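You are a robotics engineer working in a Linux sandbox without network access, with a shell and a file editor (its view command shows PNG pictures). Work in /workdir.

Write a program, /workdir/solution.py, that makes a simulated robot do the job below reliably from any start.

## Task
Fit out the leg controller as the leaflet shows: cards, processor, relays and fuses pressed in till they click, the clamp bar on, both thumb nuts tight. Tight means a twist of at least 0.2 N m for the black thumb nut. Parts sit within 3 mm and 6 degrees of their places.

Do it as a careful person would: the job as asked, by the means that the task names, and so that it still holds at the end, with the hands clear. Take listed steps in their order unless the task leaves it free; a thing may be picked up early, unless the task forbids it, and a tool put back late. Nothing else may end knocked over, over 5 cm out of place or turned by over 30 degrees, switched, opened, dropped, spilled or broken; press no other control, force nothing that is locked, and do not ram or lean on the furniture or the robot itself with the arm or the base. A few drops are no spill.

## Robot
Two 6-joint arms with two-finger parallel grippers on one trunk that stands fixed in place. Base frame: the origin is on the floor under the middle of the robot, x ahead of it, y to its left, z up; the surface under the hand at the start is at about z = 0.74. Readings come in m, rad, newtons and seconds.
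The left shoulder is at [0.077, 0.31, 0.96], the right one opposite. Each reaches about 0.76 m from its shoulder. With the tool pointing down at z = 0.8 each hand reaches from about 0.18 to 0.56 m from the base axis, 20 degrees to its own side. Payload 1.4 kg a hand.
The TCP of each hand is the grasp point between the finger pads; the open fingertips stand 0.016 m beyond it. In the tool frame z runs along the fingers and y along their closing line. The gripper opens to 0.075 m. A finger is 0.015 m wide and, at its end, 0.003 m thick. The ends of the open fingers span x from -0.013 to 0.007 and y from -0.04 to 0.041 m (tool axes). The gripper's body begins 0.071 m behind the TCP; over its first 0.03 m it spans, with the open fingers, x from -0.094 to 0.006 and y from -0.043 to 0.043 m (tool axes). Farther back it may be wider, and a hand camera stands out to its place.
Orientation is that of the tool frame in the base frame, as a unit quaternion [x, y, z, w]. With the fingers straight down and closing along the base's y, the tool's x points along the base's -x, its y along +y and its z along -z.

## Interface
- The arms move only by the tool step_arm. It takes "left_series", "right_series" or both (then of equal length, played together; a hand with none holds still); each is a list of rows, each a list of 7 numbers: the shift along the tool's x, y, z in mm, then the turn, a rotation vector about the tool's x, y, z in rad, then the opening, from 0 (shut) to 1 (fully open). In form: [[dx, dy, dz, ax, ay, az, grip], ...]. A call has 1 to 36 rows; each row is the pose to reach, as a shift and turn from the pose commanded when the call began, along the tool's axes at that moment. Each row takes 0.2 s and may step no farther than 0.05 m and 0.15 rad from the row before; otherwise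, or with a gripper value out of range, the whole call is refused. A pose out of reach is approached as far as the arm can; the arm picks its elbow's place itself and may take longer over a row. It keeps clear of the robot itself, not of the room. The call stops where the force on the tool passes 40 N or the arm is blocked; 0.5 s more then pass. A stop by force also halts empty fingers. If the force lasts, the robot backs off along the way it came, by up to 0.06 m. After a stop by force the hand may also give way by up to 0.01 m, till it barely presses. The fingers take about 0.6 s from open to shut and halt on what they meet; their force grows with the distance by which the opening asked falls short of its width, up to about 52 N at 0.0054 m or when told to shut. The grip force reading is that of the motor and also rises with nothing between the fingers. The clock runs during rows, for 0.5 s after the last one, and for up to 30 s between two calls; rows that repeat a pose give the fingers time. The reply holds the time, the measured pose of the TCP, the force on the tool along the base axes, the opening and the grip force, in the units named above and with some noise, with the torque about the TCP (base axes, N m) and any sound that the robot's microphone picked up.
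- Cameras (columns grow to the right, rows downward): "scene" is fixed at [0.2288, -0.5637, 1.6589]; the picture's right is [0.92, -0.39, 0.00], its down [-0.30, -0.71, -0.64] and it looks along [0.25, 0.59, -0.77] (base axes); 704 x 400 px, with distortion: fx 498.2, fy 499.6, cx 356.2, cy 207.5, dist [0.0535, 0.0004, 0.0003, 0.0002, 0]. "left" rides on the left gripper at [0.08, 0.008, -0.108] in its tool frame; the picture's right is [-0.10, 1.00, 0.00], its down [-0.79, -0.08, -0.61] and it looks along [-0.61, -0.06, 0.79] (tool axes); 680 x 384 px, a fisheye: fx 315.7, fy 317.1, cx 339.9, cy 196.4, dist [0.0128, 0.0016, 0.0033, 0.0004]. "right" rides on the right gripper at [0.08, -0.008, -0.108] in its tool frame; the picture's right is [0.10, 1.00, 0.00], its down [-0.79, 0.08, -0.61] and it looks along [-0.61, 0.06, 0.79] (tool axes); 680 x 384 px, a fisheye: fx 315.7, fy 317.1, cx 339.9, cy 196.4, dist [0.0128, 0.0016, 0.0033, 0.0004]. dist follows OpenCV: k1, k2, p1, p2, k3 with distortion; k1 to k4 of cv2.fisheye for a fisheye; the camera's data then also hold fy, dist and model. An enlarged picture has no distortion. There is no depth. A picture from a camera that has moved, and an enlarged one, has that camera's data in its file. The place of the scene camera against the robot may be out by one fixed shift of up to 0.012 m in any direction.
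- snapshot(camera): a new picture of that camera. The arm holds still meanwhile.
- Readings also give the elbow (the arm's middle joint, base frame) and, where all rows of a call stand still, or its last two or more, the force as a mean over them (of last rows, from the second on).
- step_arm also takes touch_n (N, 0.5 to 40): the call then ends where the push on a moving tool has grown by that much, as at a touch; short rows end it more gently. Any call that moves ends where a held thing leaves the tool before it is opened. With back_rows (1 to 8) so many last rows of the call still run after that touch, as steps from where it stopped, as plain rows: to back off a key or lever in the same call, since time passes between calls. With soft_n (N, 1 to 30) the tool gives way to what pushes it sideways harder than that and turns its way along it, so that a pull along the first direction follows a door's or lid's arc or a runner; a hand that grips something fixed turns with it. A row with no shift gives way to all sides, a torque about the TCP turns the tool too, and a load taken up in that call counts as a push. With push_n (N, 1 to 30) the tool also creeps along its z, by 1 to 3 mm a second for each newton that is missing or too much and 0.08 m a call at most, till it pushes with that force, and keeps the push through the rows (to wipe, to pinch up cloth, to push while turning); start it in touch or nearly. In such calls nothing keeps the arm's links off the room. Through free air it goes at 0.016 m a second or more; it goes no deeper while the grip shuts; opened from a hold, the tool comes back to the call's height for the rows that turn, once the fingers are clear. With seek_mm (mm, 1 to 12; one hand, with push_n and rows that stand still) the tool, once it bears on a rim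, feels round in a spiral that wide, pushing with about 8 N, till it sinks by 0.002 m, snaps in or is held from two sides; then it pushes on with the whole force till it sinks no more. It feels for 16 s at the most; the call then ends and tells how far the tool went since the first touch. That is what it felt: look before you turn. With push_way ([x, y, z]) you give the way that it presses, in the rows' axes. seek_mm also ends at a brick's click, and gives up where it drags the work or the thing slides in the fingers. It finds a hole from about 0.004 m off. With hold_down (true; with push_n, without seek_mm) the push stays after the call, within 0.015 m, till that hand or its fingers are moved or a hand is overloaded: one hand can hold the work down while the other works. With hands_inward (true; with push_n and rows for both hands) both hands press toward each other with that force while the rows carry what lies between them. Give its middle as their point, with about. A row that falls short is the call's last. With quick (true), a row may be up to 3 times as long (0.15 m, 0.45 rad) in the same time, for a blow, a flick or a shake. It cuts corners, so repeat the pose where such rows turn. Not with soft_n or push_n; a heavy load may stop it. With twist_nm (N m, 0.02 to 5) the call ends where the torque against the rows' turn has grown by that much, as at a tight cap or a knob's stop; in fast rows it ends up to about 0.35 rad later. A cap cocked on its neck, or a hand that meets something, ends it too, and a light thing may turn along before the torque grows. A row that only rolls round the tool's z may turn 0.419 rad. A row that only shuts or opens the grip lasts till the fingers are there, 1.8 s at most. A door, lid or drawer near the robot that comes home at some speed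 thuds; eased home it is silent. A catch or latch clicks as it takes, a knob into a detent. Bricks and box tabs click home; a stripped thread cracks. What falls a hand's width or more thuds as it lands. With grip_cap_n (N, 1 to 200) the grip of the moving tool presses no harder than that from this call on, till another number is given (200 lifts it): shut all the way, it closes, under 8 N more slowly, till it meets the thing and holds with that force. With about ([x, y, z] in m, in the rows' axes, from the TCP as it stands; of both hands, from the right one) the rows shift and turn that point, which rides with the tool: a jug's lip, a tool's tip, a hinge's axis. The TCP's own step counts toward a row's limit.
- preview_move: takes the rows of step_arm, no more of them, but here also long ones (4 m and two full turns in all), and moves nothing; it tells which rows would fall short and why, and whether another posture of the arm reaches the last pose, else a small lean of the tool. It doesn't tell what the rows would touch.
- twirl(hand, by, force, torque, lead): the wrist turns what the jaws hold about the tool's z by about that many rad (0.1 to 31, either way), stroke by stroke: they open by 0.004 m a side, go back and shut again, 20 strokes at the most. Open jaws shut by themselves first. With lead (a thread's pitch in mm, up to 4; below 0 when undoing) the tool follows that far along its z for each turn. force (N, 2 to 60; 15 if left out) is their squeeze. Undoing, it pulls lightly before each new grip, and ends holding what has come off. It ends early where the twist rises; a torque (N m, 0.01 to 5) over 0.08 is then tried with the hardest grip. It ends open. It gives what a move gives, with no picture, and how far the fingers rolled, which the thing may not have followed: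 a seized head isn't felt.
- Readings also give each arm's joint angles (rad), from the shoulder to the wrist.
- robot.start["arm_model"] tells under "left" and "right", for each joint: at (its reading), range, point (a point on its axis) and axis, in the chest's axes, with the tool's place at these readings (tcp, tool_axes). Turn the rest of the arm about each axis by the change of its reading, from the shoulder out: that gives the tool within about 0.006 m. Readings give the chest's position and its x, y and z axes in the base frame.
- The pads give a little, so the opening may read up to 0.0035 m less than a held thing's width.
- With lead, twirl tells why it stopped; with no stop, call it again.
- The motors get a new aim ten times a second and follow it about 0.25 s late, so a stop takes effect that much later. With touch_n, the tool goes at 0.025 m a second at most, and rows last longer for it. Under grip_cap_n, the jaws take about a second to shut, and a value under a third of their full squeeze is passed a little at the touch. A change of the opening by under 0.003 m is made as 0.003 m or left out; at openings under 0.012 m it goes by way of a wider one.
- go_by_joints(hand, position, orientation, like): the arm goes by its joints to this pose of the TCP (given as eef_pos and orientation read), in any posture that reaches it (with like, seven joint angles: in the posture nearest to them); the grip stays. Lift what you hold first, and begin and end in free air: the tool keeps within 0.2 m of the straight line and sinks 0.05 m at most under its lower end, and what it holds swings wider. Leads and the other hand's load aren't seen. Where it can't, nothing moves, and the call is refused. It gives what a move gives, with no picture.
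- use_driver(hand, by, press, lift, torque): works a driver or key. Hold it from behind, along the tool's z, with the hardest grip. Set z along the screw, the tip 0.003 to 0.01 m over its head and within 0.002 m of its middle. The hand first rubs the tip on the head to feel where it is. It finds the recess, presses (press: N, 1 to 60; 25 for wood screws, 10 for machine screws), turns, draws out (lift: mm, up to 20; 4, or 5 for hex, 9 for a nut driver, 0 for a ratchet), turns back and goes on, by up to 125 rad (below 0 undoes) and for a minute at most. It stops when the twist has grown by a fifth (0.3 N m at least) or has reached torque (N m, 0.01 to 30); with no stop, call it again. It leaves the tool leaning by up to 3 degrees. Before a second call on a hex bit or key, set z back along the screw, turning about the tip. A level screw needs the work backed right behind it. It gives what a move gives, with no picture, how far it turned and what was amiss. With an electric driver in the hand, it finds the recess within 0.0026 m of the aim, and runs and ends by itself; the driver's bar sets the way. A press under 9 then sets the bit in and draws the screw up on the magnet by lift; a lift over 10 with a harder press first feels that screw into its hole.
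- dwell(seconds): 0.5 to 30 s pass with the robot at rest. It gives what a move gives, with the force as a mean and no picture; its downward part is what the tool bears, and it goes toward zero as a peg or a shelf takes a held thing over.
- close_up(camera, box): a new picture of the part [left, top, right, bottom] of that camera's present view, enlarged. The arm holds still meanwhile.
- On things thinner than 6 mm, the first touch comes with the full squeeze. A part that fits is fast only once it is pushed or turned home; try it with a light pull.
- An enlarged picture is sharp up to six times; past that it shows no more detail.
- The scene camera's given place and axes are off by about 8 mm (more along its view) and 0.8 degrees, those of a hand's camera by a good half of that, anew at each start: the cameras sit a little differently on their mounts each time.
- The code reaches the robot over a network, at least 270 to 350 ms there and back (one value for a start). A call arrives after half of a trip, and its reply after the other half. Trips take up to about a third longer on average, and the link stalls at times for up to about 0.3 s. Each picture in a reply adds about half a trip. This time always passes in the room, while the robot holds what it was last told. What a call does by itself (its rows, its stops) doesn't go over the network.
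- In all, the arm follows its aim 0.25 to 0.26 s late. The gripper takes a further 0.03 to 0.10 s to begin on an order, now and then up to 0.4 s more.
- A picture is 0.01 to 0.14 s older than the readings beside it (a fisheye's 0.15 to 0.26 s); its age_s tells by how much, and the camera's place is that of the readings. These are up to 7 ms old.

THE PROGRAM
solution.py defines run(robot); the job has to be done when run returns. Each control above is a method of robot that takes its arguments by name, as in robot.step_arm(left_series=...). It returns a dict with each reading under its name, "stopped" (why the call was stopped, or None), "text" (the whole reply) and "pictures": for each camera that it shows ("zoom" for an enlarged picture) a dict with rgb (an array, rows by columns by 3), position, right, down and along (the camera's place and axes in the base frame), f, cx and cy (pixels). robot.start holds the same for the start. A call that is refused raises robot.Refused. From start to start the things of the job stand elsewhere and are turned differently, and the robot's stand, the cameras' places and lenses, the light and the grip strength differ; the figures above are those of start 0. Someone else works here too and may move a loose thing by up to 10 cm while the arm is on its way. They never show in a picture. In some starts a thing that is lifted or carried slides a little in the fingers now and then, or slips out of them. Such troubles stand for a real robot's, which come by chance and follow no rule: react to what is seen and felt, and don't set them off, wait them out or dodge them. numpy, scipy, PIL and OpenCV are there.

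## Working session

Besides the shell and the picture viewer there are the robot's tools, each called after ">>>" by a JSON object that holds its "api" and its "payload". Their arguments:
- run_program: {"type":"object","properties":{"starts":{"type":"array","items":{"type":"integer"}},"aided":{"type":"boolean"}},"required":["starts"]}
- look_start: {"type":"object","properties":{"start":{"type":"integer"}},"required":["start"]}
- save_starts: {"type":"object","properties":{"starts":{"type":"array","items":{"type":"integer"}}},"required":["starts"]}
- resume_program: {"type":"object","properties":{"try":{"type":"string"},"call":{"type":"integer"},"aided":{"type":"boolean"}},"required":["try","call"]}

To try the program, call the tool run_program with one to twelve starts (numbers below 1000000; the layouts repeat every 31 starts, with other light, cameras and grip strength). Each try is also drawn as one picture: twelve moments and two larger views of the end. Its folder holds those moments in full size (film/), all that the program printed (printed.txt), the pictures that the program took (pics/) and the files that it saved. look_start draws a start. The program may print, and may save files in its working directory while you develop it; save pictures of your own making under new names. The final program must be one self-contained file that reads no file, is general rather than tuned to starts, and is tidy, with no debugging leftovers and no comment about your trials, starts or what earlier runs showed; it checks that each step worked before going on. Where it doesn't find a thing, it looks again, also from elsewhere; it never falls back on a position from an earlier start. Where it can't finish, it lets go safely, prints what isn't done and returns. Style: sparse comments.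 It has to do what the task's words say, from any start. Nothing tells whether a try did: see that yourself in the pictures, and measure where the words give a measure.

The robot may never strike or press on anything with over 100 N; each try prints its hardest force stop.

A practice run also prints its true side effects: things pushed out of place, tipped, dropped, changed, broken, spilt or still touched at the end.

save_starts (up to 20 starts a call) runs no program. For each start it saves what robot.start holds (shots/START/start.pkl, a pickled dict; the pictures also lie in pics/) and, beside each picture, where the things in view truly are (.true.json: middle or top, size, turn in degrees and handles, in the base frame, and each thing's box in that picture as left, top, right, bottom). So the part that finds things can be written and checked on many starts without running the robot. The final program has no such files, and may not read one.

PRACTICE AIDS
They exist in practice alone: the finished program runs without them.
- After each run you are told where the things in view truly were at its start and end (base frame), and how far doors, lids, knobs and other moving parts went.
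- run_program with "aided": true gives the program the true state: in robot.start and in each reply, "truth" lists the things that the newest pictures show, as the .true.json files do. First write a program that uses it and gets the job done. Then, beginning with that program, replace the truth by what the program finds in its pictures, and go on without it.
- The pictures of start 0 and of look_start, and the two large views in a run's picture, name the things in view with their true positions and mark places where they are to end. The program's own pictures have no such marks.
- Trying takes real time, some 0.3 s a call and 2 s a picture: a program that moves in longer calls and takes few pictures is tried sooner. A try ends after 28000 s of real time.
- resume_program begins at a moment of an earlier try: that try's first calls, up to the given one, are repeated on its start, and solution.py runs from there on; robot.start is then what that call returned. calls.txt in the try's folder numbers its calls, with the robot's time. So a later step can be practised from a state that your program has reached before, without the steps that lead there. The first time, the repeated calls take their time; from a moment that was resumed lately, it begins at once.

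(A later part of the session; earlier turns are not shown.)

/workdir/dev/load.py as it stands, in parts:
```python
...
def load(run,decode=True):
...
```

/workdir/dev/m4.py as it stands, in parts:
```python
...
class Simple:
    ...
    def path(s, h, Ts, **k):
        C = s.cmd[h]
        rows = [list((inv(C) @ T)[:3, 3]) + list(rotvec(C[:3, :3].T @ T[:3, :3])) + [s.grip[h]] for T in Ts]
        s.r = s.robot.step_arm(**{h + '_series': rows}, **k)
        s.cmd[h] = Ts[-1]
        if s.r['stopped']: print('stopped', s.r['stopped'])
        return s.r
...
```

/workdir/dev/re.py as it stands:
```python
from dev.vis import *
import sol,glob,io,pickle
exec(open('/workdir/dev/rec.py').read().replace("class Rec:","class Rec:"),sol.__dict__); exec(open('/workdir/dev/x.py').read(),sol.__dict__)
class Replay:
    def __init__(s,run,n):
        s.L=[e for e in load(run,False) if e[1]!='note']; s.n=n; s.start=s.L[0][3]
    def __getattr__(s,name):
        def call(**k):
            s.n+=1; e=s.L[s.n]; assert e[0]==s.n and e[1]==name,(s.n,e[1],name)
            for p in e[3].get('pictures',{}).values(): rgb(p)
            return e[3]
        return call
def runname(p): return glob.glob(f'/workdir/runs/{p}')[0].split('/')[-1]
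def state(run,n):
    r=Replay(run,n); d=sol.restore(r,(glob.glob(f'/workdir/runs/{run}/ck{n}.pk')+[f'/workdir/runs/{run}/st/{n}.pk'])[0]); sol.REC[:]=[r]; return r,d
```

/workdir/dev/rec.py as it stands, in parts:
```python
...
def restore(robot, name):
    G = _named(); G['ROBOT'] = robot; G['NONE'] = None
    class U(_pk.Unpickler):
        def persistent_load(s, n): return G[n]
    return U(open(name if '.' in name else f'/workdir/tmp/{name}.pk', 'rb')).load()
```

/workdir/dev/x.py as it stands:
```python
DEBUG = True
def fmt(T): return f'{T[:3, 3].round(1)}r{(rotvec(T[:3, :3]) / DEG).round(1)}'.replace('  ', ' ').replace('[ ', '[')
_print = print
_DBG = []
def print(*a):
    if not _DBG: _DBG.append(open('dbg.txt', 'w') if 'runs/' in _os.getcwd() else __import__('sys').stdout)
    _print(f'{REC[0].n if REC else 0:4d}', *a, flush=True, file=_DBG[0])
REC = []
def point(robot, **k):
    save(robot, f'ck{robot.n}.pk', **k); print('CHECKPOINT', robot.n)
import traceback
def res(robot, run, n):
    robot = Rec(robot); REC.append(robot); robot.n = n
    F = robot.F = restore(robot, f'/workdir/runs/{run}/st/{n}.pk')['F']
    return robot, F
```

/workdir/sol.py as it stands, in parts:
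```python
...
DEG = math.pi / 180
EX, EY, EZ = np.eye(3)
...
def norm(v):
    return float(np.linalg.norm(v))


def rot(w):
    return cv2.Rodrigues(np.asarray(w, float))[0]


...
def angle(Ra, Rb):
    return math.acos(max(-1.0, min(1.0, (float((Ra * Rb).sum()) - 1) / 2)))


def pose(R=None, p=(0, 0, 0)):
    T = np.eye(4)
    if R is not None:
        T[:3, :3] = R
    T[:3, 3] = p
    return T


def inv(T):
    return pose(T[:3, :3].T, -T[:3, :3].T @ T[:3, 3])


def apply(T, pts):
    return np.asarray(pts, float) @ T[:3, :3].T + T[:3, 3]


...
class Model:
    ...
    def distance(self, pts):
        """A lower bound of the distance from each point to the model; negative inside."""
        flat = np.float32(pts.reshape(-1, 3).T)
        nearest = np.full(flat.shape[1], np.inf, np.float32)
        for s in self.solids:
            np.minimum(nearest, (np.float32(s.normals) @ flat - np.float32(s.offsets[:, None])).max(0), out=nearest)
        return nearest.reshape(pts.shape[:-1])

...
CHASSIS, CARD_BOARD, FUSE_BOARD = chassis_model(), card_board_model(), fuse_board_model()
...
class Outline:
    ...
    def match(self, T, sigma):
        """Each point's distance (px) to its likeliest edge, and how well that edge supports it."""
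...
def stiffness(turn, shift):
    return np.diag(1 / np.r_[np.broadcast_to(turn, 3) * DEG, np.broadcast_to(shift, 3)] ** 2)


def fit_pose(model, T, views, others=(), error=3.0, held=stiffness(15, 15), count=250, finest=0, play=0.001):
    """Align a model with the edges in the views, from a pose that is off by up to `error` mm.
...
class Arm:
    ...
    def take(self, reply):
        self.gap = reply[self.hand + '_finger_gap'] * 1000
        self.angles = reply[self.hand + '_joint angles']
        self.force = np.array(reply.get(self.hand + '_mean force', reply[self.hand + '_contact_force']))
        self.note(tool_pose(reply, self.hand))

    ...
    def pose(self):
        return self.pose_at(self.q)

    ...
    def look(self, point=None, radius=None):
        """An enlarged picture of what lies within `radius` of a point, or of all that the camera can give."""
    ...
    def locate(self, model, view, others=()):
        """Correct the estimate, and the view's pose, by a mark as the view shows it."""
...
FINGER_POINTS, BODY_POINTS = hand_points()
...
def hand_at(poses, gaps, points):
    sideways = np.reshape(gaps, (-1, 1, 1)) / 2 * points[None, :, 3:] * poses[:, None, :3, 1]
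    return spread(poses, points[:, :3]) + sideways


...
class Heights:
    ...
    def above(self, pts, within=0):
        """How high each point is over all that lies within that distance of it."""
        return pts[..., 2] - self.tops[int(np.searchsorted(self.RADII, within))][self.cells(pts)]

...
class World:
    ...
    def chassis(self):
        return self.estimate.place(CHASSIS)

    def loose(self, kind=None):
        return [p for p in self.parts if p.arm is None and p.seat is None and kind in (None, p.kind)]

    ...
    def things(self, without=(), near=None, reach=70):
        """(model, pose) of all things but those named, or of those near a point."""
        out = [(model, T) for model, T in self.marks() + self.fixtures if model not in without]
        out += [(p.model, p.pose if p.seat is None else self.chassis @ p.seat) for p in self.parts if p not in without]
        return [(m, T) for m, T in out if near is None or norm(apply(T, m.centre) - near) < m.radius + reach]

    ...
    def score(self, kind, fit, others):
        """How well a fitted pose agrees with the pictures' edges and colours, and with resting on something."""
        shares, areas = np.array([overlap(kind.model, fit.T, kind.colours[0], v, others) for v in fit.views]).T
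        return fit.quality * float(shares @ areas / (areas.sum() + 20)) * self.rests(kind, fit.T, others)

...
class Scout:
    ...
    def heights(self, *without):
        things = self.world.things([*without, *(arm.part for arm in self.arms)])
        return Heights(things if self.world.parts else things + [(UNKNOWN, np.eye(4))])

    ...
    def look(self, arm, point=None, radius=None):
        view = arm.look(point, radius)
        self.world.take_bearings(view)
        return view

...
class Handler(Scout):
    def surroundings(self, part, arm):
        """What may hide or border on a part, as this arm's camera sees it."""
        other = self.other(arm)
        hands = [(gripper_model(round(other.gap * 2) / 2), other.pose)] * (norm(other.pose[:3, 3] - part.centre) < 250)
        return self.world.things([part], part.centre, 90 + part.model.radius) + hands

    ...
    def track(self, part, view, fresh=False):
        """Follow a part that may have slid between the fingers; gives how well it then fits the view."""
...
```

```bash
cd /workdir; export OMP_NUM_THREADS=1 OPENBLAS_NUM_THREADS=1; python3 - <<'E'
import sys; sys.path.insert(0,'/workdir')
from dev.re import *
for run,n,h,m in (('031_start14',655,1,659),('031_start14',421,0,426)):
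    r,d=state(run,n); F=d['F']; arm=F.arms[h]
    part=min(F.world.loose(sol.RELAYS),key=lambda p:norm(p.centre-arm.pose[:3,3]))
    H=F.heights(part)
    for k in (n,m-1,m):
        arm.take(r.L[k][3]); T=arm.pose
        pts=hand_at(T[None],39,BODY_POINTS)[0]; a=H.above(pts); i=a.argmin()
        f=hand_at(T[None],39,FINGER_POINTS)[0]
        print(k,T[:3,3].round(),'x',T[:3,0],'z',T[:3,2],'body',a.min().round(),BODY_POINTS[i],pts[i].round(),'fing',H.above(f).min().round(1),'part',part.model.distance(apply(inv(part.T),f)).min().round(1),'q',arm.q, r.L[k][3][arm.hand+'_wrist_torque'])
E
python3 -m dev.hv 031_start14:656 031_start14:422 031_start14:652
```

```text
655 [ 340. -384.  788.] x [ 0.03 -0.62  0.78] z [-0.01 -0.78 -0.62] body 10.0 [-91.  -22.8 -56.   -1. ] [ 381. -283.  750.] fing 30.6 part 9.3 q [ 0.26  0.74  2.19  0.47 -0.88 -1.13] [0.04, -0.01, -0.03]
658 [ 342. -383.  786.] x [ 0.03 -0.58  0.81] z [-0.   -0.81 -0.58] body 3.0 [-91.  -22.8 -56.   -1. ] [ 381. -284.  743.] fing 26.4 part 7.2 q [ 0.28  0.79  2.17  0.49 -0.92 -1.1 ] [0.94, -0.11, 0.16]
659 [ 344. -381.  790.] x [ 0.04 -0.53  0.85] z [ 0.01 -0.85 -0.53] body 2.0 [-91.  -22.8 -56.   -1. ] [ 382. -284.  742.] fing 28.2 part 11.1 q [ 0.3   0.82  2.14  0.53 -0.97 -1.06] [2.11, -0.31, 0.67]
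421 [332. 202. 787.] x [0.36 0.53 0.77] z [ 0.33  0.7  -0.64] body 9.0 [-91.   22.8 -56.    1. ] [317.  94. 749.] fing 28.4 part 8.4 q [-0.86  0.83  2.    0.76  0.81  1.07] [-0.04, 0.02, 0.01]
425 [331. 204. 773.] x [0.36 0.6  0.72] z [ 0.33  0.64 -0.69] body 5.0 [-91.   22.8 -56.    1. ] [317.  93. 745.] fing 17.7 part 4.2 q [-0.84  0.8   2.07  0.62  0.76  1.12] [-0.41, 0.08, -0.22]
426 [332. 204. 772.] x [0.36 0.6  0.71] z [ 0.33  0.63 -0.7 ] body 5.0 [-91.   22.8 -56.    1. ] [318.  93. 745.] fing 16.5 part 4.8 q [-0.84  0.8   2.07  0.62  0.76  1.13] [-0.99, 0.2, -0.48]
```

View /workdir/tmp/a.png

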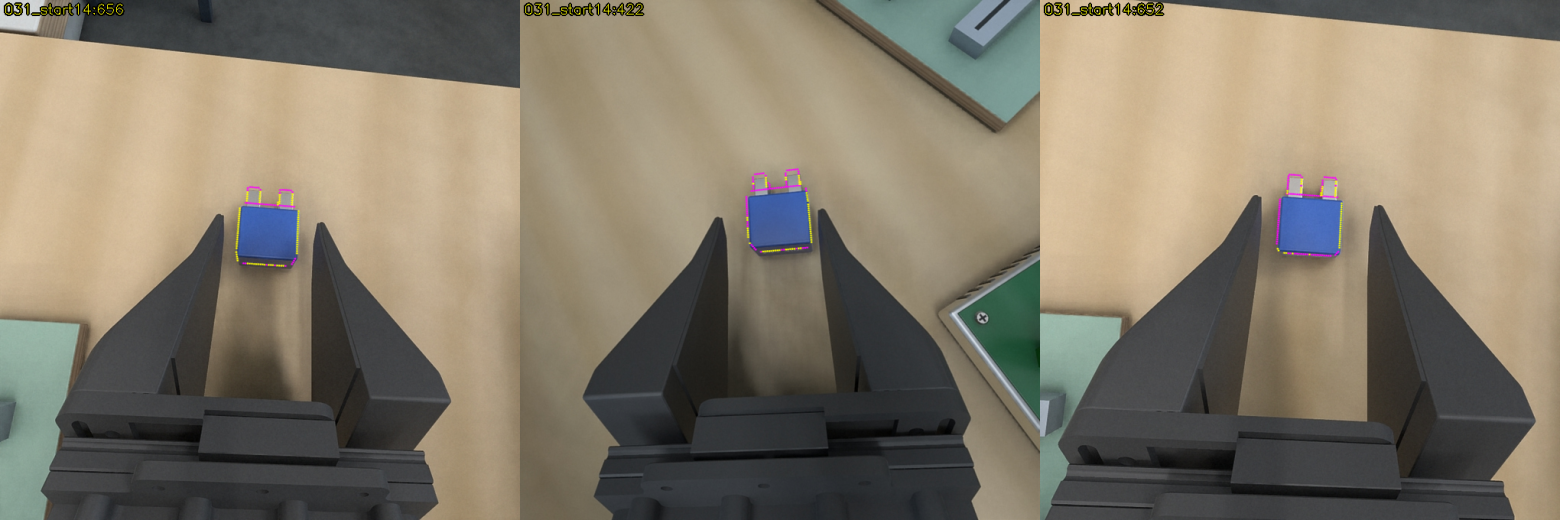

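```bash
cd /workdir; awk '($1>=650 && $1<=659) || ($1>=416 && $1<=426)' runs/031_start14/dbg.txt | cut -c1-150; grep -h ' sight ' runs/031_start*/dbg.txt | awk '{print $NF}' | sort -n | awk '{a[NR]=$1} END{print NR, a[int(NR*.5)], a[int(NR*.9)], a[int(NR*.97)], a[NR]}'; grep -v -e holder -e cand -e ' sight ' -e ' way ' -e anchored -e ' hold ' -e 'changed by as much' -e landed runs/031_start8/dbg.txt | cut -c1-150 | awk '$1>728' | grep -e TROUBLE -e plan -e seated -e bring -e snap| head -70
```

```text
 416     inspect relay 0.46 0.72 [347.3 230.9 750.4]r[47.4 -79.7 47.7] 2 [-1.2  0.3 -3.1]
 416   plan relay 5.2 ('left', '[17.  0. 29.5]r[166.3  0. -68.9]', np.float64(28.0), '[333.3 205.3 767.9]r[-128.2 -75.8 -51.8]')
 416       way [  6. -27.]
 418     sight 0.87 144 0.62 781 [-1.  -0.7 -0.8] 7.3
 422     sight 0.79 137 0.84 908 [ 0.2 -1.8  0.8] 6.0
 426 TROUBLE Trouble the fingers did not get round the relay
 650     inspect relay 0.71 0.66 [339.7 -414.5 752.6]r[-69.1 -68.9 -68. ] 1 [-0.3 -0.4 -1.4]
 650   plan relay 5.3 ('right', '[17.  0. 29.5]r[166.3  0. -68.9]', np.float64(28.0), '[339.6 -385.  769.6]r[101.7 -99.6 41. ]')
 650       way [  8. -27.]
 652     sight 0.87 143 0.96 785 [-0.7  0.3 -0.4] 6.3
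 656     sight 0.66 140 0.93 814 [-0.  -0.9 -0.8] 4.8
 659 TROUBLE Trouble the fingers did not get round the relay
179 0.5 2.1 4.8 7.3
 731   bring right 2.7 2.7 False
 754   seated 0.5 [-0.3 0.1 3.1]r[-6.5 -2.2 -0.9]
 757   seated 0.52 [-0.4 -0.1 2.8]r[-6.7 -2. -0.7]
 759   seated 0.41 [-0.3 -0.8 2.7]r[-6.7 -2.2 -0.6]
 759 TROUBLE Trouble the processor is not home
 765   plan processor 0.2 ('left', '[0. 4. 22.]r[127.3 127.3 -0. ]', np.float64(18.0), '[506.  96.5 796.1]r[-100.2 143.7  8.1]')
 778   bring left 0.4 0.4 False
 787       ! stopped in row 2 (left hand): it sank and bears again, or is held from two sides; the commanded pose is now the measured one snap
 793   seated 0.61 [0. 0.1 1. ]r[2. 0. 0.3]
 798   plan relay 3.2 ('right', '[11.  0. 23.5]r[-0. -135.  -0.]', np.float64(28.0), '[502.4 -247.  772.7]r[28.7 132.5 -12.3]')
 813   bring right 2.5 2.5 False
 826       ! None snap
 831   seated 0.32 [-0.3 -0.2 1.8]r[-0.8 -0.6 0. ]
 836   plan relay 9.2 ('right', '[10.2 -5.9 7.5]r[41.8 -100.8 -100.8]', np.float64(35.0), '[591.8 -90.5 768.5]r[-53.7 134.  -6.6]')
 850   bring right inf 4.2 ('[3. 0. 21.]r[180.  0.  0.]', '[466.7 -7.1 855.1]r[-31.8 -33.2 -108.7]')
 868   bring left 0.4 0.4 False
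 884   seated 0.71 [0. 0.1 1.4]r[-1.2 0.9 -0.3]
 890   plan red fuse 15.1 ('right', '[-11.7 -0.2  5.1]r[-52.4 90.7 -90.7]', np.float64(31.8), '[557.4 -85.4 762.3]r[-126.5 -122.6  -6.6]')
 901 TROUBLE Trouble the fingers did not get round the red fuse
 909   plan red fuse 15.3 ('right', '[10.2 -10.2  5.1]r[-84.9 -35.2 35.2]', np.float64(31.8), '[555.7 -96.8 766.1]r[-118.4 -114.6 -21.4]')
 924   bring right inf 9.9 ('[0. 16.4 1.5]r[69.3 69.3 -69.3]', '[363.5 -100.  855.3]r[29.1 -82.4 -10.2]')
 943   bring left inf 5.7 ('[0. -13.9 24.4]r[-100.8 100.8  41.8]', '[397.3 73.2 855. ]r[18.5 -4.9 4.3]')
 945   bring left inf 5.1 ('[0. -13.9 24.4]r[-100.8 100.8  41.8]', '[397.3 73.2 855. ]r[18.5 -4.9 4.3]')
 947   bring left inf 4.7 ('[0. -7.5 22.2]r[-100.8 100.8  41.8]', '[342.3 -105.1 855.1]r[16.7 18.  2. ]')
 949   bring left inf 5.7 ('[0. -13.9 24.4]r[-100.8 100.8  41.8]', '[397.3 73.2 855. ]r[18.5 -4.9 4.3]')
 951   bring left inf 5.1 ('[0. -13.9 24.4]r[-100.8 100.8  41.8]', '[397.3 73.2 855. ]r[18.5 -4.9 4.3]')
 966 TROUBLE Trouble the fingers did not get round the red fuse
 971   bring left inf 5.1 ('[0. -13.9 24.4]r[-100.8 100.8  41.8]', '[397.3 73.2 855. ]r[18.5 -4.9 4.3]')
 991   bring right 2.6 2.6 False
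1036 TROUBLE Awkward the red fuse does not find its slots
1040 TROUBLE Trouble there is no place to lay the red fuse
1043   bring right 2.8 2.8 False
1091 TROUBLE Awkward the red fuse does not find its slots
1095 TROUBLE Trouble there is no place to lay the red fuse
1098   bring right 2.8 2.8 False
1149 TROUBLE Awkward the red fuse does not find its slots
1153 TROUBLE Trouble there is no place to lay the red fuse
1156   bring right 4.5 4.5 False
1203 TROUBLE Awkward the red fuse does not find its slots
1207 TROUBLE Trouble there is no place to lay the red fuse
1210   bring right 3.6 3.6 False
1255 TROUBLE Awkward the red fuse does not find its slots
1259 TROUBLE Trouble there is no place to lay the red fuse
```

```bash
cd /workdir; export OMP_NUM_THREADS=1 OPENBLAS_NUM_THREADS=1; awk '($1>=924 && $1<=1020)' runs/031_start8/dbg.txt | grep -v -e 'changed by as much' -e ' way '| cut -c1-150; python3 -m dev.tr 031_start8 991 1020 right 'red blade' | grep pic; python3 -m dev.hv 031_start8:945 031_start8:997 031_start8:1003
```

```text
 924     hold 0.81 [-0.2 1.7 -0.1]r[0.3 -0.1 -3.3] 31.7 1.6
 924   bring right inf 9.9 ('[0. 16.4 1.5]r[69.3 69.3 -69.3]', '[363.5 -100.  855.3]r[29.1 -82.4 -10.2]')
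 926     hold 0.77 [0.3 0.1 -0. ]r[0.2 -0.3 0.5] 31.7 0.2
 928     sight 0.76 115 0.87 273 [1.6 1.4 0.5] 1.9
 932     sight 0.73 113 0.87 285 [ 0.1 -0.   0.2] 0.4
 938     shut 8.3 8.6
 943     hold 0.41 [0. -0.3 -2.4]r[-0.8 -0.1 -0.6] 8.3 2.1
 943   bring left inf 5.7 ('[0. -13.9 24.4]r[-100.8 100.8  41.8]', '[397.3 73.2 855. ]r[18.5 -4.9 4.3]')
 945     hold 0.31 [-0.2 -4.5 1.4]r[-1.5 0.2 1.1] 8.1 1.2
 945   bring left inf 5.1 ('[0. -13.9 24.4]r[-100.8 100.8  41.8]', '[397.3 73.2 855. ]r[18.5 -4.9 4.3]')
 947     hold 0.29 [-0.1 -1.6 1.4]r[2.3 -0.1 0.3] 8.1 0.2
 947   bring left inf 4.7 ('[0. -7.5 22.2]r[-100.8 100.8  41.8]', '[342.3 -105.1 855.1]r[16.7 18.  2. ]')
 949     hold 0.5 [0.4 6. -3.2]r[0.2 0.3 -0.7] 8.1 0.6
 949   bring left inf 5.7 ('[0. -13.9 24.4]r[-100.8 100.8  41.8]', '[397.3 73.2 855. ]r[18.5 -4.9 4.3]')
 951     hold 0.29 [-0.3 -4.8 2.1]r[-1.7 -0.2 0.4] 8.1 0.9
 951   bring left inf 5.1 ('[0. -13.9 24.4]r[-100.8 100.8  41.8]', '[397.3 73.2 855. ]r[18.5 -4.9 4.3]')
 953     hold 0.28 [-0.1 -1.1 0.9]r[1.3 -0.2 0.3] 8.1 0.2
 955     sight 0.83 79 0.92 295 [-0.6 -0.5  1.1] 2.0
 959     sight 0.81 81 0.92 272 [ 0.3 -1.2 -0.2] 0.6
 966 TROUBLE Trouble the fingers did not get round the red fuse
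 971     hold 0.29 [-0.1 -0.8 0.7]r[1.5 -0.4 -0.1] 8.1 0.1
 971   bring left inf 5.1 ('[0. -13.9 24.4]r[-100.8 100.8  41.8]', '[397.3 73.2 855. ]r[18.5 -4.9 4.3]')
 974     hold 0.32 [-0.1 -1.1 0.9]r[1.2 -0.  0.3] 8.1 0.1
 976     sight 0.83 80 0.91 295 [-0.7 -0.5  0.7] 2.1
 980     sight 0.82 72 0.89 275 [-0.1 -0.1 -0.7] 0.9
 986     shut 8.3 8.6
 991     hold 0.43 [-0.5 7.7 -0.5]r[2.6 1.2 0.4] 8.3 1.2
 991   bring right 2.6 2.6 False
 993     hold 0.47 [0.3 0.8 -0.1]r[0.5 -0.3 -0.4] 8.3 0.3
 993     offset [-2.6 0.1 34. ]r[-0.3 -0.1 0.3]
 996     hold 0.5 [0.3 0.9 -0.4]r[-0.7 -0.8 -0.3] 8.3 0.3
 996     offset [0.7 -0.7 19.9]r[-0.3 0.1 -0.2]
1000     landed [1.8 -0.3 12.4]r[0.2 -0. -0.4] [0. 0.]
1003     hold 0.38 [0.1 -1.8 0.1]r[-2.2 -0.1 -0.1] 8.3 0.3
1003     offset [-0.5 3.8 5.6]r[-1.6 1.2 -0.1]
1008     hold 0.36 [0.1 -0.8 0.4]r[0.9 -0.3 -0.3] 8.3 0.2
1008     offset [-1.9 -0.9 19.1]r[-0.  0.6 -0. ]
1012     landed [2. -1.3 12.1]r[0.3 -0.3 0.1] [ 1.03 -1.02]
1015     hold 0.42 [0.  2.7 -0.4]r[1. -0.7 -0.1] 8.3 0.2
1015     offset [12.5 14.7 5.3]r[13.1 -7.4 2.4]
1020     hold 0.42 [0.1 2.2 -0.2]r[1.4 -0.4 -0.2] 8.3 0.3
1020     offset [-0.5 -1.9 20.8]r[-0.3 -0.2 -0.3]
991 pic [('red blade fuse', [0.395, 0.076, 0.863], 2.0, 21)]
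993 pic [('red blade fuse', [0.544, 0.086, 0.814], -20.0, 3)]
996 pic [('red blade fuse', [0.547, 0.085, 0.8], -21.0, 3)]
1003 pic [('red blade fuse', [0.548, 0.088, 0.783], -20.0, 2)]
1008 pic [('red blade fuse', [0.543, 0.085, 0.797], -20.0, 1)]
1015 pic [('red blade fuse', [0.562, 0.094, 0.782], -19.0, 14)]
1020 pic [('red blade fuse', [0.546, 0.085, 0.801], -21.0, 2)]Traceback (most recent call last):
  File "<frozen runpy>", line 203, in _run_module_as_main
  File "<frozen runpy>", line 88, in _run_code
  File "/workdir/dev/hv.py", line 6, in <module>
    r,d=state(run,n-1); F=d['F']; k=r.L[n][2]; arm=F.arms[HANDS.index(k['camera'])]
        ~~~~~^^^^^^^^^
  File "/workdir/dev/re.py", line 15, in state
    r=Replay(run,n); d=sol.restore(r,(glob.glob(f'/workdir/runs/{run}/ck{n}.pk')+[f'/workdir/runs/{run}/st/{n}.pk'])[0]); sol.REC[:]=[r]; return r,d
                       ~~~~~~~~~~~^^^^^^^^^^^^^^^^^^^^^^^^^^^^^^^^^^^^^^^^^^^^^^^^^^^^^^^^^^^^^^^^^^^^^^^^^^^^^^^^^^^^^^
  File "<string>", line 52, in restore
FileNotFoundError: [Errno 2] No such file or directory: '/workdir/runs/031_start8/st/996.pk'
```

```bash
cd /workdir; export OMP_NUM_THREADS=1 OPENBLAS_NUM_THREADS=1; cat > dev/he.py <<'E'
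# python3 -m dev.he RUN... : error of the hold at the first look over the seat: as shut, and as tracked (tool axes)
from dev.re import *
import re,os
sol.DEBUG=False
for run in sys.argv[1:]:
    lines=[l.split() for l in open(f'/workdir/runs/{run}/dbg.txt') if re.match(r'\s*\d+ ',l)]
    L=[e for e in load(run,False) if e[1]!='note']
    def st(n): 
        r=Replay.__new__(Replay); r.L=L; r.n=n; r.start=L[0][3]; sol.REC[:]=[r]
        return r,sol.restore(r,f'/workdir/runs/{run}/st/{n}.pk')['F']
    first=None; want=False
    for l in lines:
        n=int(l[0])
        if l[1]=='shut': first='next'
        elif l[1]=='hold' and first=='next':
            F=st(n-1)[1]; first=[a.part.held for a in F.arms if a.part][0]; want=2
        elif l[1]=='offset' and want:
            want-=1
            if want: continue
            r,F=st(n-1); arm=[a for a in F.arms if a.part][0]; p=arm.part; view=F.look(arm); F.track(p,view)
            tr=L[n][3]['truth']; ch=[t for t in tr if 'chassis' in t['name']][0]
            C=pose(rot(EZ*ch['yaw']*DEG),[ch['centre'][0]*1000,ch['centre'][1]*1000,740])
            S=C@inv(F.world.chassis); S=pose(None,C[:3,3]-F.world.chassis[:3,3])
            c=min((np.array(t['centre'])*1000 for t in tr if p.kind.name.split()[-1] in t['name'] and 'board' not in t['name']),key=lambda c:norm(c-p.centre))
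            R=arm.pose[:3,:3]
            e0=(apply(S@arm.pose@first,p.model.centre)-c)@R; e1=(apply(S@p.pose,p.model.centre)-c)@R
            print(run[4:],n,p.kind.name[:11].ljust(11),'w',round(p.width),'shut',e0.round(1),'tracked',e1.round(1),'turn',round(angle(first[:3,:3],p.held[:3,:3])/DEG,1))
E
python3 -m dev.he 031_start0 031_start9 031_start14 031_start8 2>&1 | sed 's/  */ /g'
```

```text
Traceback (most recent call last):
 File "/workdir/dev/he.py", line 15, in <module>
 elif l[1]=='hold' and first=='next':
 ^^^^^^^^^^^^^
ValueError: The truth value of an array with more than one element is ambiguous. Use a.any() or a.all()
```

```bash
cd /workdir; export OMP_NUM_THREADS=1 OPENBLAS_NUM_THREADS=1; sed -i "s/first=='next'/isinstance(first,str)/" dev/he.py; python3 -m dev.he 031_start0 031_start9 031_start14 031_start8 2>&1 | sed 's/  */ /g'
```

```text
start0 55 motor card w 44 shut [ 0.7 0.5 -1. ] tracked [-0. 0.4 -0.5] turn 0.5
start0 92 motor card w 44 shut [-0.7 0.5 -0.9] tracked [-0.8 0.4 -1.1] turn 0.5
start9 56 motor card w 44 shut [-0.9 -0.2 -0.8] tracked [ 0.1 -0.3 -0.7] turn 0.3
start9 90 motor card w 10 shut [-0.7 -0.7 -0.2] tracked [-1.5 -0.1 -0.2] turn 1.6
start9 128 motor card w 10 shut [-0. -0.1 -0.3] tracked [-0.3 -0. -0. ] turn 0.4
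start9 166 motor card w 10 shut [-1.3 -0. 0.4] tracked [-1.2 0.2 0.7] turn 0.6
start9 219 processor w 26 shut [-0.6 0.4 -0.4] tracked [-1.2 0.5 -0.6] turn 0.1
start9 271 relay w 22 shut [-0.9 0.6 -1.3] tracked [-0.1 0.5 -0.7] turn 0.7
start9 325 relay w 22 shut [-0.2 0. -0.8] tracked [-0.2 -0.2 -1.1] turn 0.5
start9 389 red fuse w 29 shut [-0.2 0.1 -2.3] tracked [ 0.5 0.1 -2.4] turn 0.3
start14 58 motor card w 44 shut [-0.2 0.7 -0.4] tracked [-0.4 0.6 -0.4] turn 0.9
start14 91 motor card w 44 shut [-0.7 -0.4 -1.3] tracked [-0.3 -0.5 -1.1] turn 0.3
start14 147 motor card w 10 shut [-1.6 -0.6 -1. ] tracked [-0.4 -0.2 -0.5] turn 3.7
start14 201 motor card w 10 shut [-2.4 -0.4 0.5] tracked [-0.5 -0. 0.3] turn 0.5
start14 238 processor w 26 shut [-0. 0.1 1.7] tracked [-0.7 -0. -0.2] turn 1.9
start14 296 relay w 28 shut [ 0.9 1.5 -0.6] tracked [-0.3 0.8 -0.3] turn 2.7
start14 353 relay w 28 shut [-0.9 0.7 -1. ] tracked [-0.8 0.5 0. ] turn 3.2
start14 507 relay w 28 shut [ 7. 8. -10.4] tracked [ 6.9 8.3 -10.5] turn 1.7
start14 586 relay w 28 shut [ 6.1 8.2 -10.6] tracked [ 6.6 8.4 -9.7] turn 0.7
start14 708 relay w 28 shut [ 5.7 6.5 -11.8] tracked [ 6.5 6.2 -9.7] turn 3.7
start14 805 relay w 28 shut [ 12.1 8.2 -10.7] tracked [ 7. 8.3 -9.6] turn 1.6
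start14 955 relay w 28 shut [ 6.6 7.6 -9.6] tracked [ 6.5 7.7 -9.8] turn 1.2
start8 58 motor card w 44 shut [-1.5 -0.4 -1.1] tracked [-0.1 -0.4 -1.2] turn 0.4
start8 94 motor card w 44 shut [-1. 0.3 -1.3] tracked [-0.7 0.2 -0.8] turn 0.4
start8 140 motor card w 44 shut [-0.8 0.1 -0.5] tracked [-1. -0. 0.1] turn 0.4
start8 197 motor card w 10 shut [-0. 0.2 -0.2] tracked [-0.6 -0.1 -0.6] turn 0.5
start8 272 processor w 18 shut [ 0.6 0.9 -0.4] tracked [0.1 1. 0.2] turn 0.4
start8 347 processor w 18 shut [-3.2 -0.7 -1.5] tracked [-1.4 -0.5 -0.3] turn 0.4
start8 423 processor w 18 shut [-2.5 0.7 -1.2] tracked [0.3 1. 0.4] turn 1.8
start8 508 processor w 18 shut [-0.8 0.3 -0.4] tracked [-1. 0.4 -0.2] turn 0.8
start8 582 processor w 18 shut [-3.3 0.9 -0.5] tracked [-1.3 1.1 1.4] turn 0.5
start8 661 processor w 18 shut [-2.7 -0.8 0.3] tracked [-1. -0.7 1.5] turn 0.5
start8 736 processor w 18 shut [-2. -0.1 -1.4] tracked [-1.2 -0. 0.7] turn 0.7
start8 783 processor w 18 shut [-1.3 -0.1 -1. ] tracked [-0.7 -0. -0.9] turn 0.4
start8 819 relay w 28 shut [-0.9 -0.7 0.5] tracked [ 0.6 -0.6 -1. ] turn 0.9
start8 873 relay w 28 shut [ 0. -0. -0.6] tracked [-0.5 0. -0.5] turn 1.0
start8 996 red fuse w 9 shut [ 3.1 -0.6 -4.7] tracked [-1.9 -0.1 0.9] turn 2.9
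```

```bash
cd /workdir; export OMP_NUM_THREADS=1 OPENBLAS_NUM_THREADS=1; python3 - <<'E'
import sys; sys.path.insert(0,'/workdir')
from dev.load import *
import collections
for run in ('031_start0','031_start9','031_start14','031_start8'):
    L=[e for e in load(run,False) if e[1]!='note']
    out=[]
    for n,name,k,r in L:
        if 'seek_mm' in k:
            t=[l for l in r['text'].split('\n') if 'went since' in l]
            out.append(f"{n}:{r['clock']-L[n-1][3]['clock']:.0f}s{'S' if r['stopped'] else ''}"+(t[0].split(':')[1].replace('0.00','').replace(' ','') if t else ''))
    print(run,' '.join(out[:14]))
L=[e for e in load('031_start9',False) if e[1]!='note']
for n in (93,94): print([l for l in L[n][3]['text'].split('\n') if not l.startswith(('right_','chest','left_j','left_el','truth'))])
E
```

```text
031_start0 59:18s[04,0.0,-37] 95:18s[08,01,-36]
031_start9 61:17sS[-07,06,-5] 93:18s[09,0.0,-17] 132:19s[06,-02,-25] 171:19s[09,-11,-36] 222:19s[0.0,03,-11] 274:19s[05,-01,-5] 329:18s[06,01,11] 339:19s[-02,-07,-63] 394:14sS[02,-06,-71]
031_start14 61:18s[-02,-04,-38] 97:16sS[02,02,-53] 152:19s[-25,-16,-33] 204:20s[-06,06,-31] 243:18s[-02,-1,-39] 301:18s[03,-09,-56] 357:19s[-04,-08,-4] 371:19s[-08,-14,-81] 381:20s[-05,23,-13] 394:20s[83,0.0386,-0.0118] 511:8sS[67,18,-0.0148] 522:19s[58,26,-0.0128] 533:8sS[97,53,-0.0151] 545:19s[84,-0.0387,-0.0139]
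031_start8 61:18s[1,05,-36] 97:18s[03,-02,0.0] 107:18s[09,-1,-47] 145:18s[2,-12,-38] 200:19s[09,0.0,-32] 277:18s[-19,-13,-21] 287:8sS[07,03,-24] 297:20s[02,02,08] 309:19s[-21,-12,-25] 350:19s[-24,-16,-24] 359:19s[-2,-1,-19] 371:19s[01,-03,-17] 381:18s[-16,-19,-31] 427:19s[-2,-15,-2]
['clock: 221.2', 'left_eef_pos: [0.5625, 0.0699, 0.8148]', 'left_orientation: [0.003, 0.973, -0.022, 0.23]', 'left_contact_force: [-7.3, 1.1, 9.4]', 'left_mean force: [-5.16, 1.3, 9.1]', 'left_wrist_torque: [0.08, 0.18, 0.06]', 'left_finger_gap: 0.0087', 'left_grasp_force: 59.1', "left joints allow a turn about the tool's z of: [2.443, -1.571]", 'the left tool went since the first touch: [0.0009, 0.0, -0.0017]']
['clock: 222.4', 'left_eef_pos: [0.5617, 0.0692, 0.816]', 'left_orientation: [0.004, 0.973, -0.023, 0.229]', 'left_contact_force: [1.0, -0.4, -0.5]', 'left_wrist_torque: [-0.02, 0.07, 0.0]', 'left_finger_gap: 0.0087', 'left_grasp_force: 58.9', "left joints allow a turn about the tool's z of: [2.443, -1.571]", "stopped in row 2 (left hand): the force on the tool changed by as much as was asked; the commanded pose now lies on the row's line, as far along as the tool got"]
```

```bash
cd /workdir; export OMP_NUM_THREADS=1 OPENBLAS_NUM_THREADS=1; cat > dev/cq.py <<'E'
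# chassis fit quality at the looks over a seat, and scores of the held part unmoved / refitted
from dev.re import *
import re
sol.DEBUG=False
for a in sys.argv[1:]:
    run,lo,hi=a.split(':')
    ns=[int(l.split()[0]) for l in open(f'/workdir/runs/{run}/dbg.txt') if ' offset ' in l]
    L=[e for e in load(run,False) if e[1]!='note']
    for n in [n for n in ns if int(lo)<=n<=int(hi)]:
        r=Replay.__new__(Replay); r.L=L; r.n=n-1; r.start=L[0][3]; sol.REC[:]=[r]
        F=sol.restore(r,f'/workdir/runs/{run}/st/{n-1}.pk')['F']; arm=[a for a in F.arms if a.part][0]; p=arm.part
        view=arm.look(); W=F.world; T=W.chassis; before=arm.pose
        fit=arm.locate(CHASSIS,view,W.things([CHASSIS],apply(T,CHASSIS.centre),140))
        others=F.surroundings(p,arm)
        f0=fit_pose(p.model,p.pose,[view],others,1.2,stiffness(.5,.3)); s0=W.score(p.kind,f0,others)
        P=p.pose; s=F.track(p,view)
        print(run[4:],n,p.kind.name[:5],'chassis q',round(fit.quality,2),round(fit.seen),'d',(arm.pose[:3,3]-before[:3,3]).round(1),'| null',round(s0,2),round(f0.seen),'fit',round(s,2),round(norm(p.centre-apply(P,p.model.centre)),1),round(angle(P[:3,:3],p.pose[:3,:3])/DEG,1))
E
python3 -m dev.cq 031_start14:290:520 031_start8:990:1020 031_start8:268:300 031_start9:160:280 2>&1 | sed 's/  */ /g'
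```

```text
start14 293 relay chassis q 0.58 329 d [-1.1 0.5 -1.4] | null 0.64 122 fit 0.65 0.0 0.0
start14 296 relay chassis q 0.59 318 d [-0.4 0.6 -1.1] | null 0.46 116 fit 0.45 0.0 0.0
start14 303 relay chassis q 0.57 291 d [-1. 0.4 -1.6] | null 0.4 75 fit 0.46 0.0 0.0
start14 350 relay chassis q 0.56 259 d [-1. -0.5 -1.3] | null 0.58 153 fit 0.56 0.0 0.0
start14 353 relay chassis q 0.53 214 d [-0.6 0.2 -1.1] | null 0.48 75 fit 0.49 0.4 2.5
start14 359 relay chassis q 0.45 162 d [-2. -1.6 -1. ] | null 0.33 37 fit 0.64 3.4 9.6
start14 363 relay chassis q 0.56 243 d [ 0.5 0.4 -1.9] | null 0.39 154 fit 0.57 3.2 7.3
start14 373 relay chassis q 0.42 161 d [-1.3 -2.8 -0.9] | null 0.28 34 fit 0.59 3.1 7.8
start14 377 relay chassis q 0.12 246 d [0. 0. 0.] | null 0.21 74 fit 0.29 6.0 0.9
start14 383 relay chassis q 0.42 209 d [ 7. -5. -0.4] | null 0.0 0 fit 0.0 0.0 0.0
start14 387 relay chassis q 0.26 230 d [0. 0. 0.] | null 0.12 170 fit 0.58 5.7 1.2
start14 396 relay chassis q 0.04 133 d [0. 0. 0.] | null 0.26 45 fit 0.26 0.0 0.0
start14 504 relay chassis q 0.36 335 d [0. 0. 0.] | null 0.58 155 fit 0.58 0.0 0.0
start14 507 relay chassis q 0.28 291 d [0. 0. 0.] | null 0.54 109 fit 0.64 0.0 0.0
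start14 512 relay chassis q 0.04 154 d [0. 0. 0.] | null 0.0 0 fit 0.0 0.0 0.0
start14 516 relay chassis q 0.28 282 d [0. 0. 0.] | null 0.53 115 fit 0.64 0.0 0.0
start8 993 red f chassis q 0.56 224 d [-1.8 -1.5 -1.6] | null 0.47 45 fit 0.47 0.0 0.0
start8 996 red f chassis q 0.48 181 d [-0.9 -1. -0.7] | null 0.5 47 fit 0.5 0.0 0.0
start8 1003 red f chassis q 0.29 157 d [0. 0. 0.] | null 0.38 34 fit 0.39 1.5 2.2
start8 1008 red f chassis q 0.38 184 d [0. 0. 0.] | null 0.36 50 fit 0.36 0.0 0.0
start8 1015 red f chassis q 0.37 152 d [0. 0. 0.] | null 0.41 55 fit 0.42 0.0 0.0
start8 1020 red f chassis q 0.45 180 d [-1.1 -2.4 -1.8] | null 0.43 50 fit 0.4 0.0 0.0
start8 269 proce chassis q 0.39 207 d [0. 0. 0.] | null 0.41 102 fit 0.41 0.0 0.0
start8 272 proce chassis q 0.34 153 d [0. 0. 0.] | null 0.31 70 fit 0.32 0.0 0.0
start8 279 proce chassis q 0.28 145 d [0. 0. 0.] | null 0.27 24 fit 0.24 0.0 0.0
start8 283 proce chassis q 0.35 149 d [0. 0. 0.] | null 0.28 79 fit 0.19 1.2 2.7
start8 288 proce chassis q 0.23 131 d [0. 0. 0.] | null 0.21 26 fit 0.25 1.8 3.3
start8 292 proce chassis q 0.41 167 d [ 1. -2.9 -3.2] | null 0.41 97 fit 0.4 0.0 0.0
start8 299 proce chassis q 0.18 152 d [0. 0. 0.] | null 0.35 96 fit 0.35 0.0 0.0
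start9 162 motor chassis q 0.61 416 d [-1. 0.5 -0.9] | null 0.46 62 fit 0.54 0.0 0.0
start9 166 motor chassis q 0.62 501 d [-0.1 1. -0.8] | null 0.39 61 fit 0.39 0.0 0.0
start9 173 motor chassis q 0.63 493 d [-1.2 -0.4 -1.1] | null 0.37 56 fit 0.4 0.0 0.0
start9 215 proce chassis q 0.73 330 d [ 0.1 -2.6 -1.8] | null 0.56 145 fit 0.55 0.0 0.0
start9 219 proce chassis q 0.73 321 d [-1.1 -1.4 -1.4] | null 0.55 137 fit 0.55 0.0 0.0
start9 224 proce chassis q 0.74 296 d [-0.6 -1.8 -1.5] | null 0.54 131 fit 0.54 0.0 0.0
start9 268 relay chassis q 0.59 465 d [-0.1 1.3 -1. ] | null 0.62 130 fit 0.63 0.0 0.0
start9 271 relay chassis q 0.63 420 d [ 0.3 0.6 -0.5] | null 0.6 127 fit 0.62 0.0 0.0
start9 276 relay chassis q 0.57 379 d [ 0.1 0.6 -0.7] | null 0.43 95 fit 0.42 0.0 0.0
```

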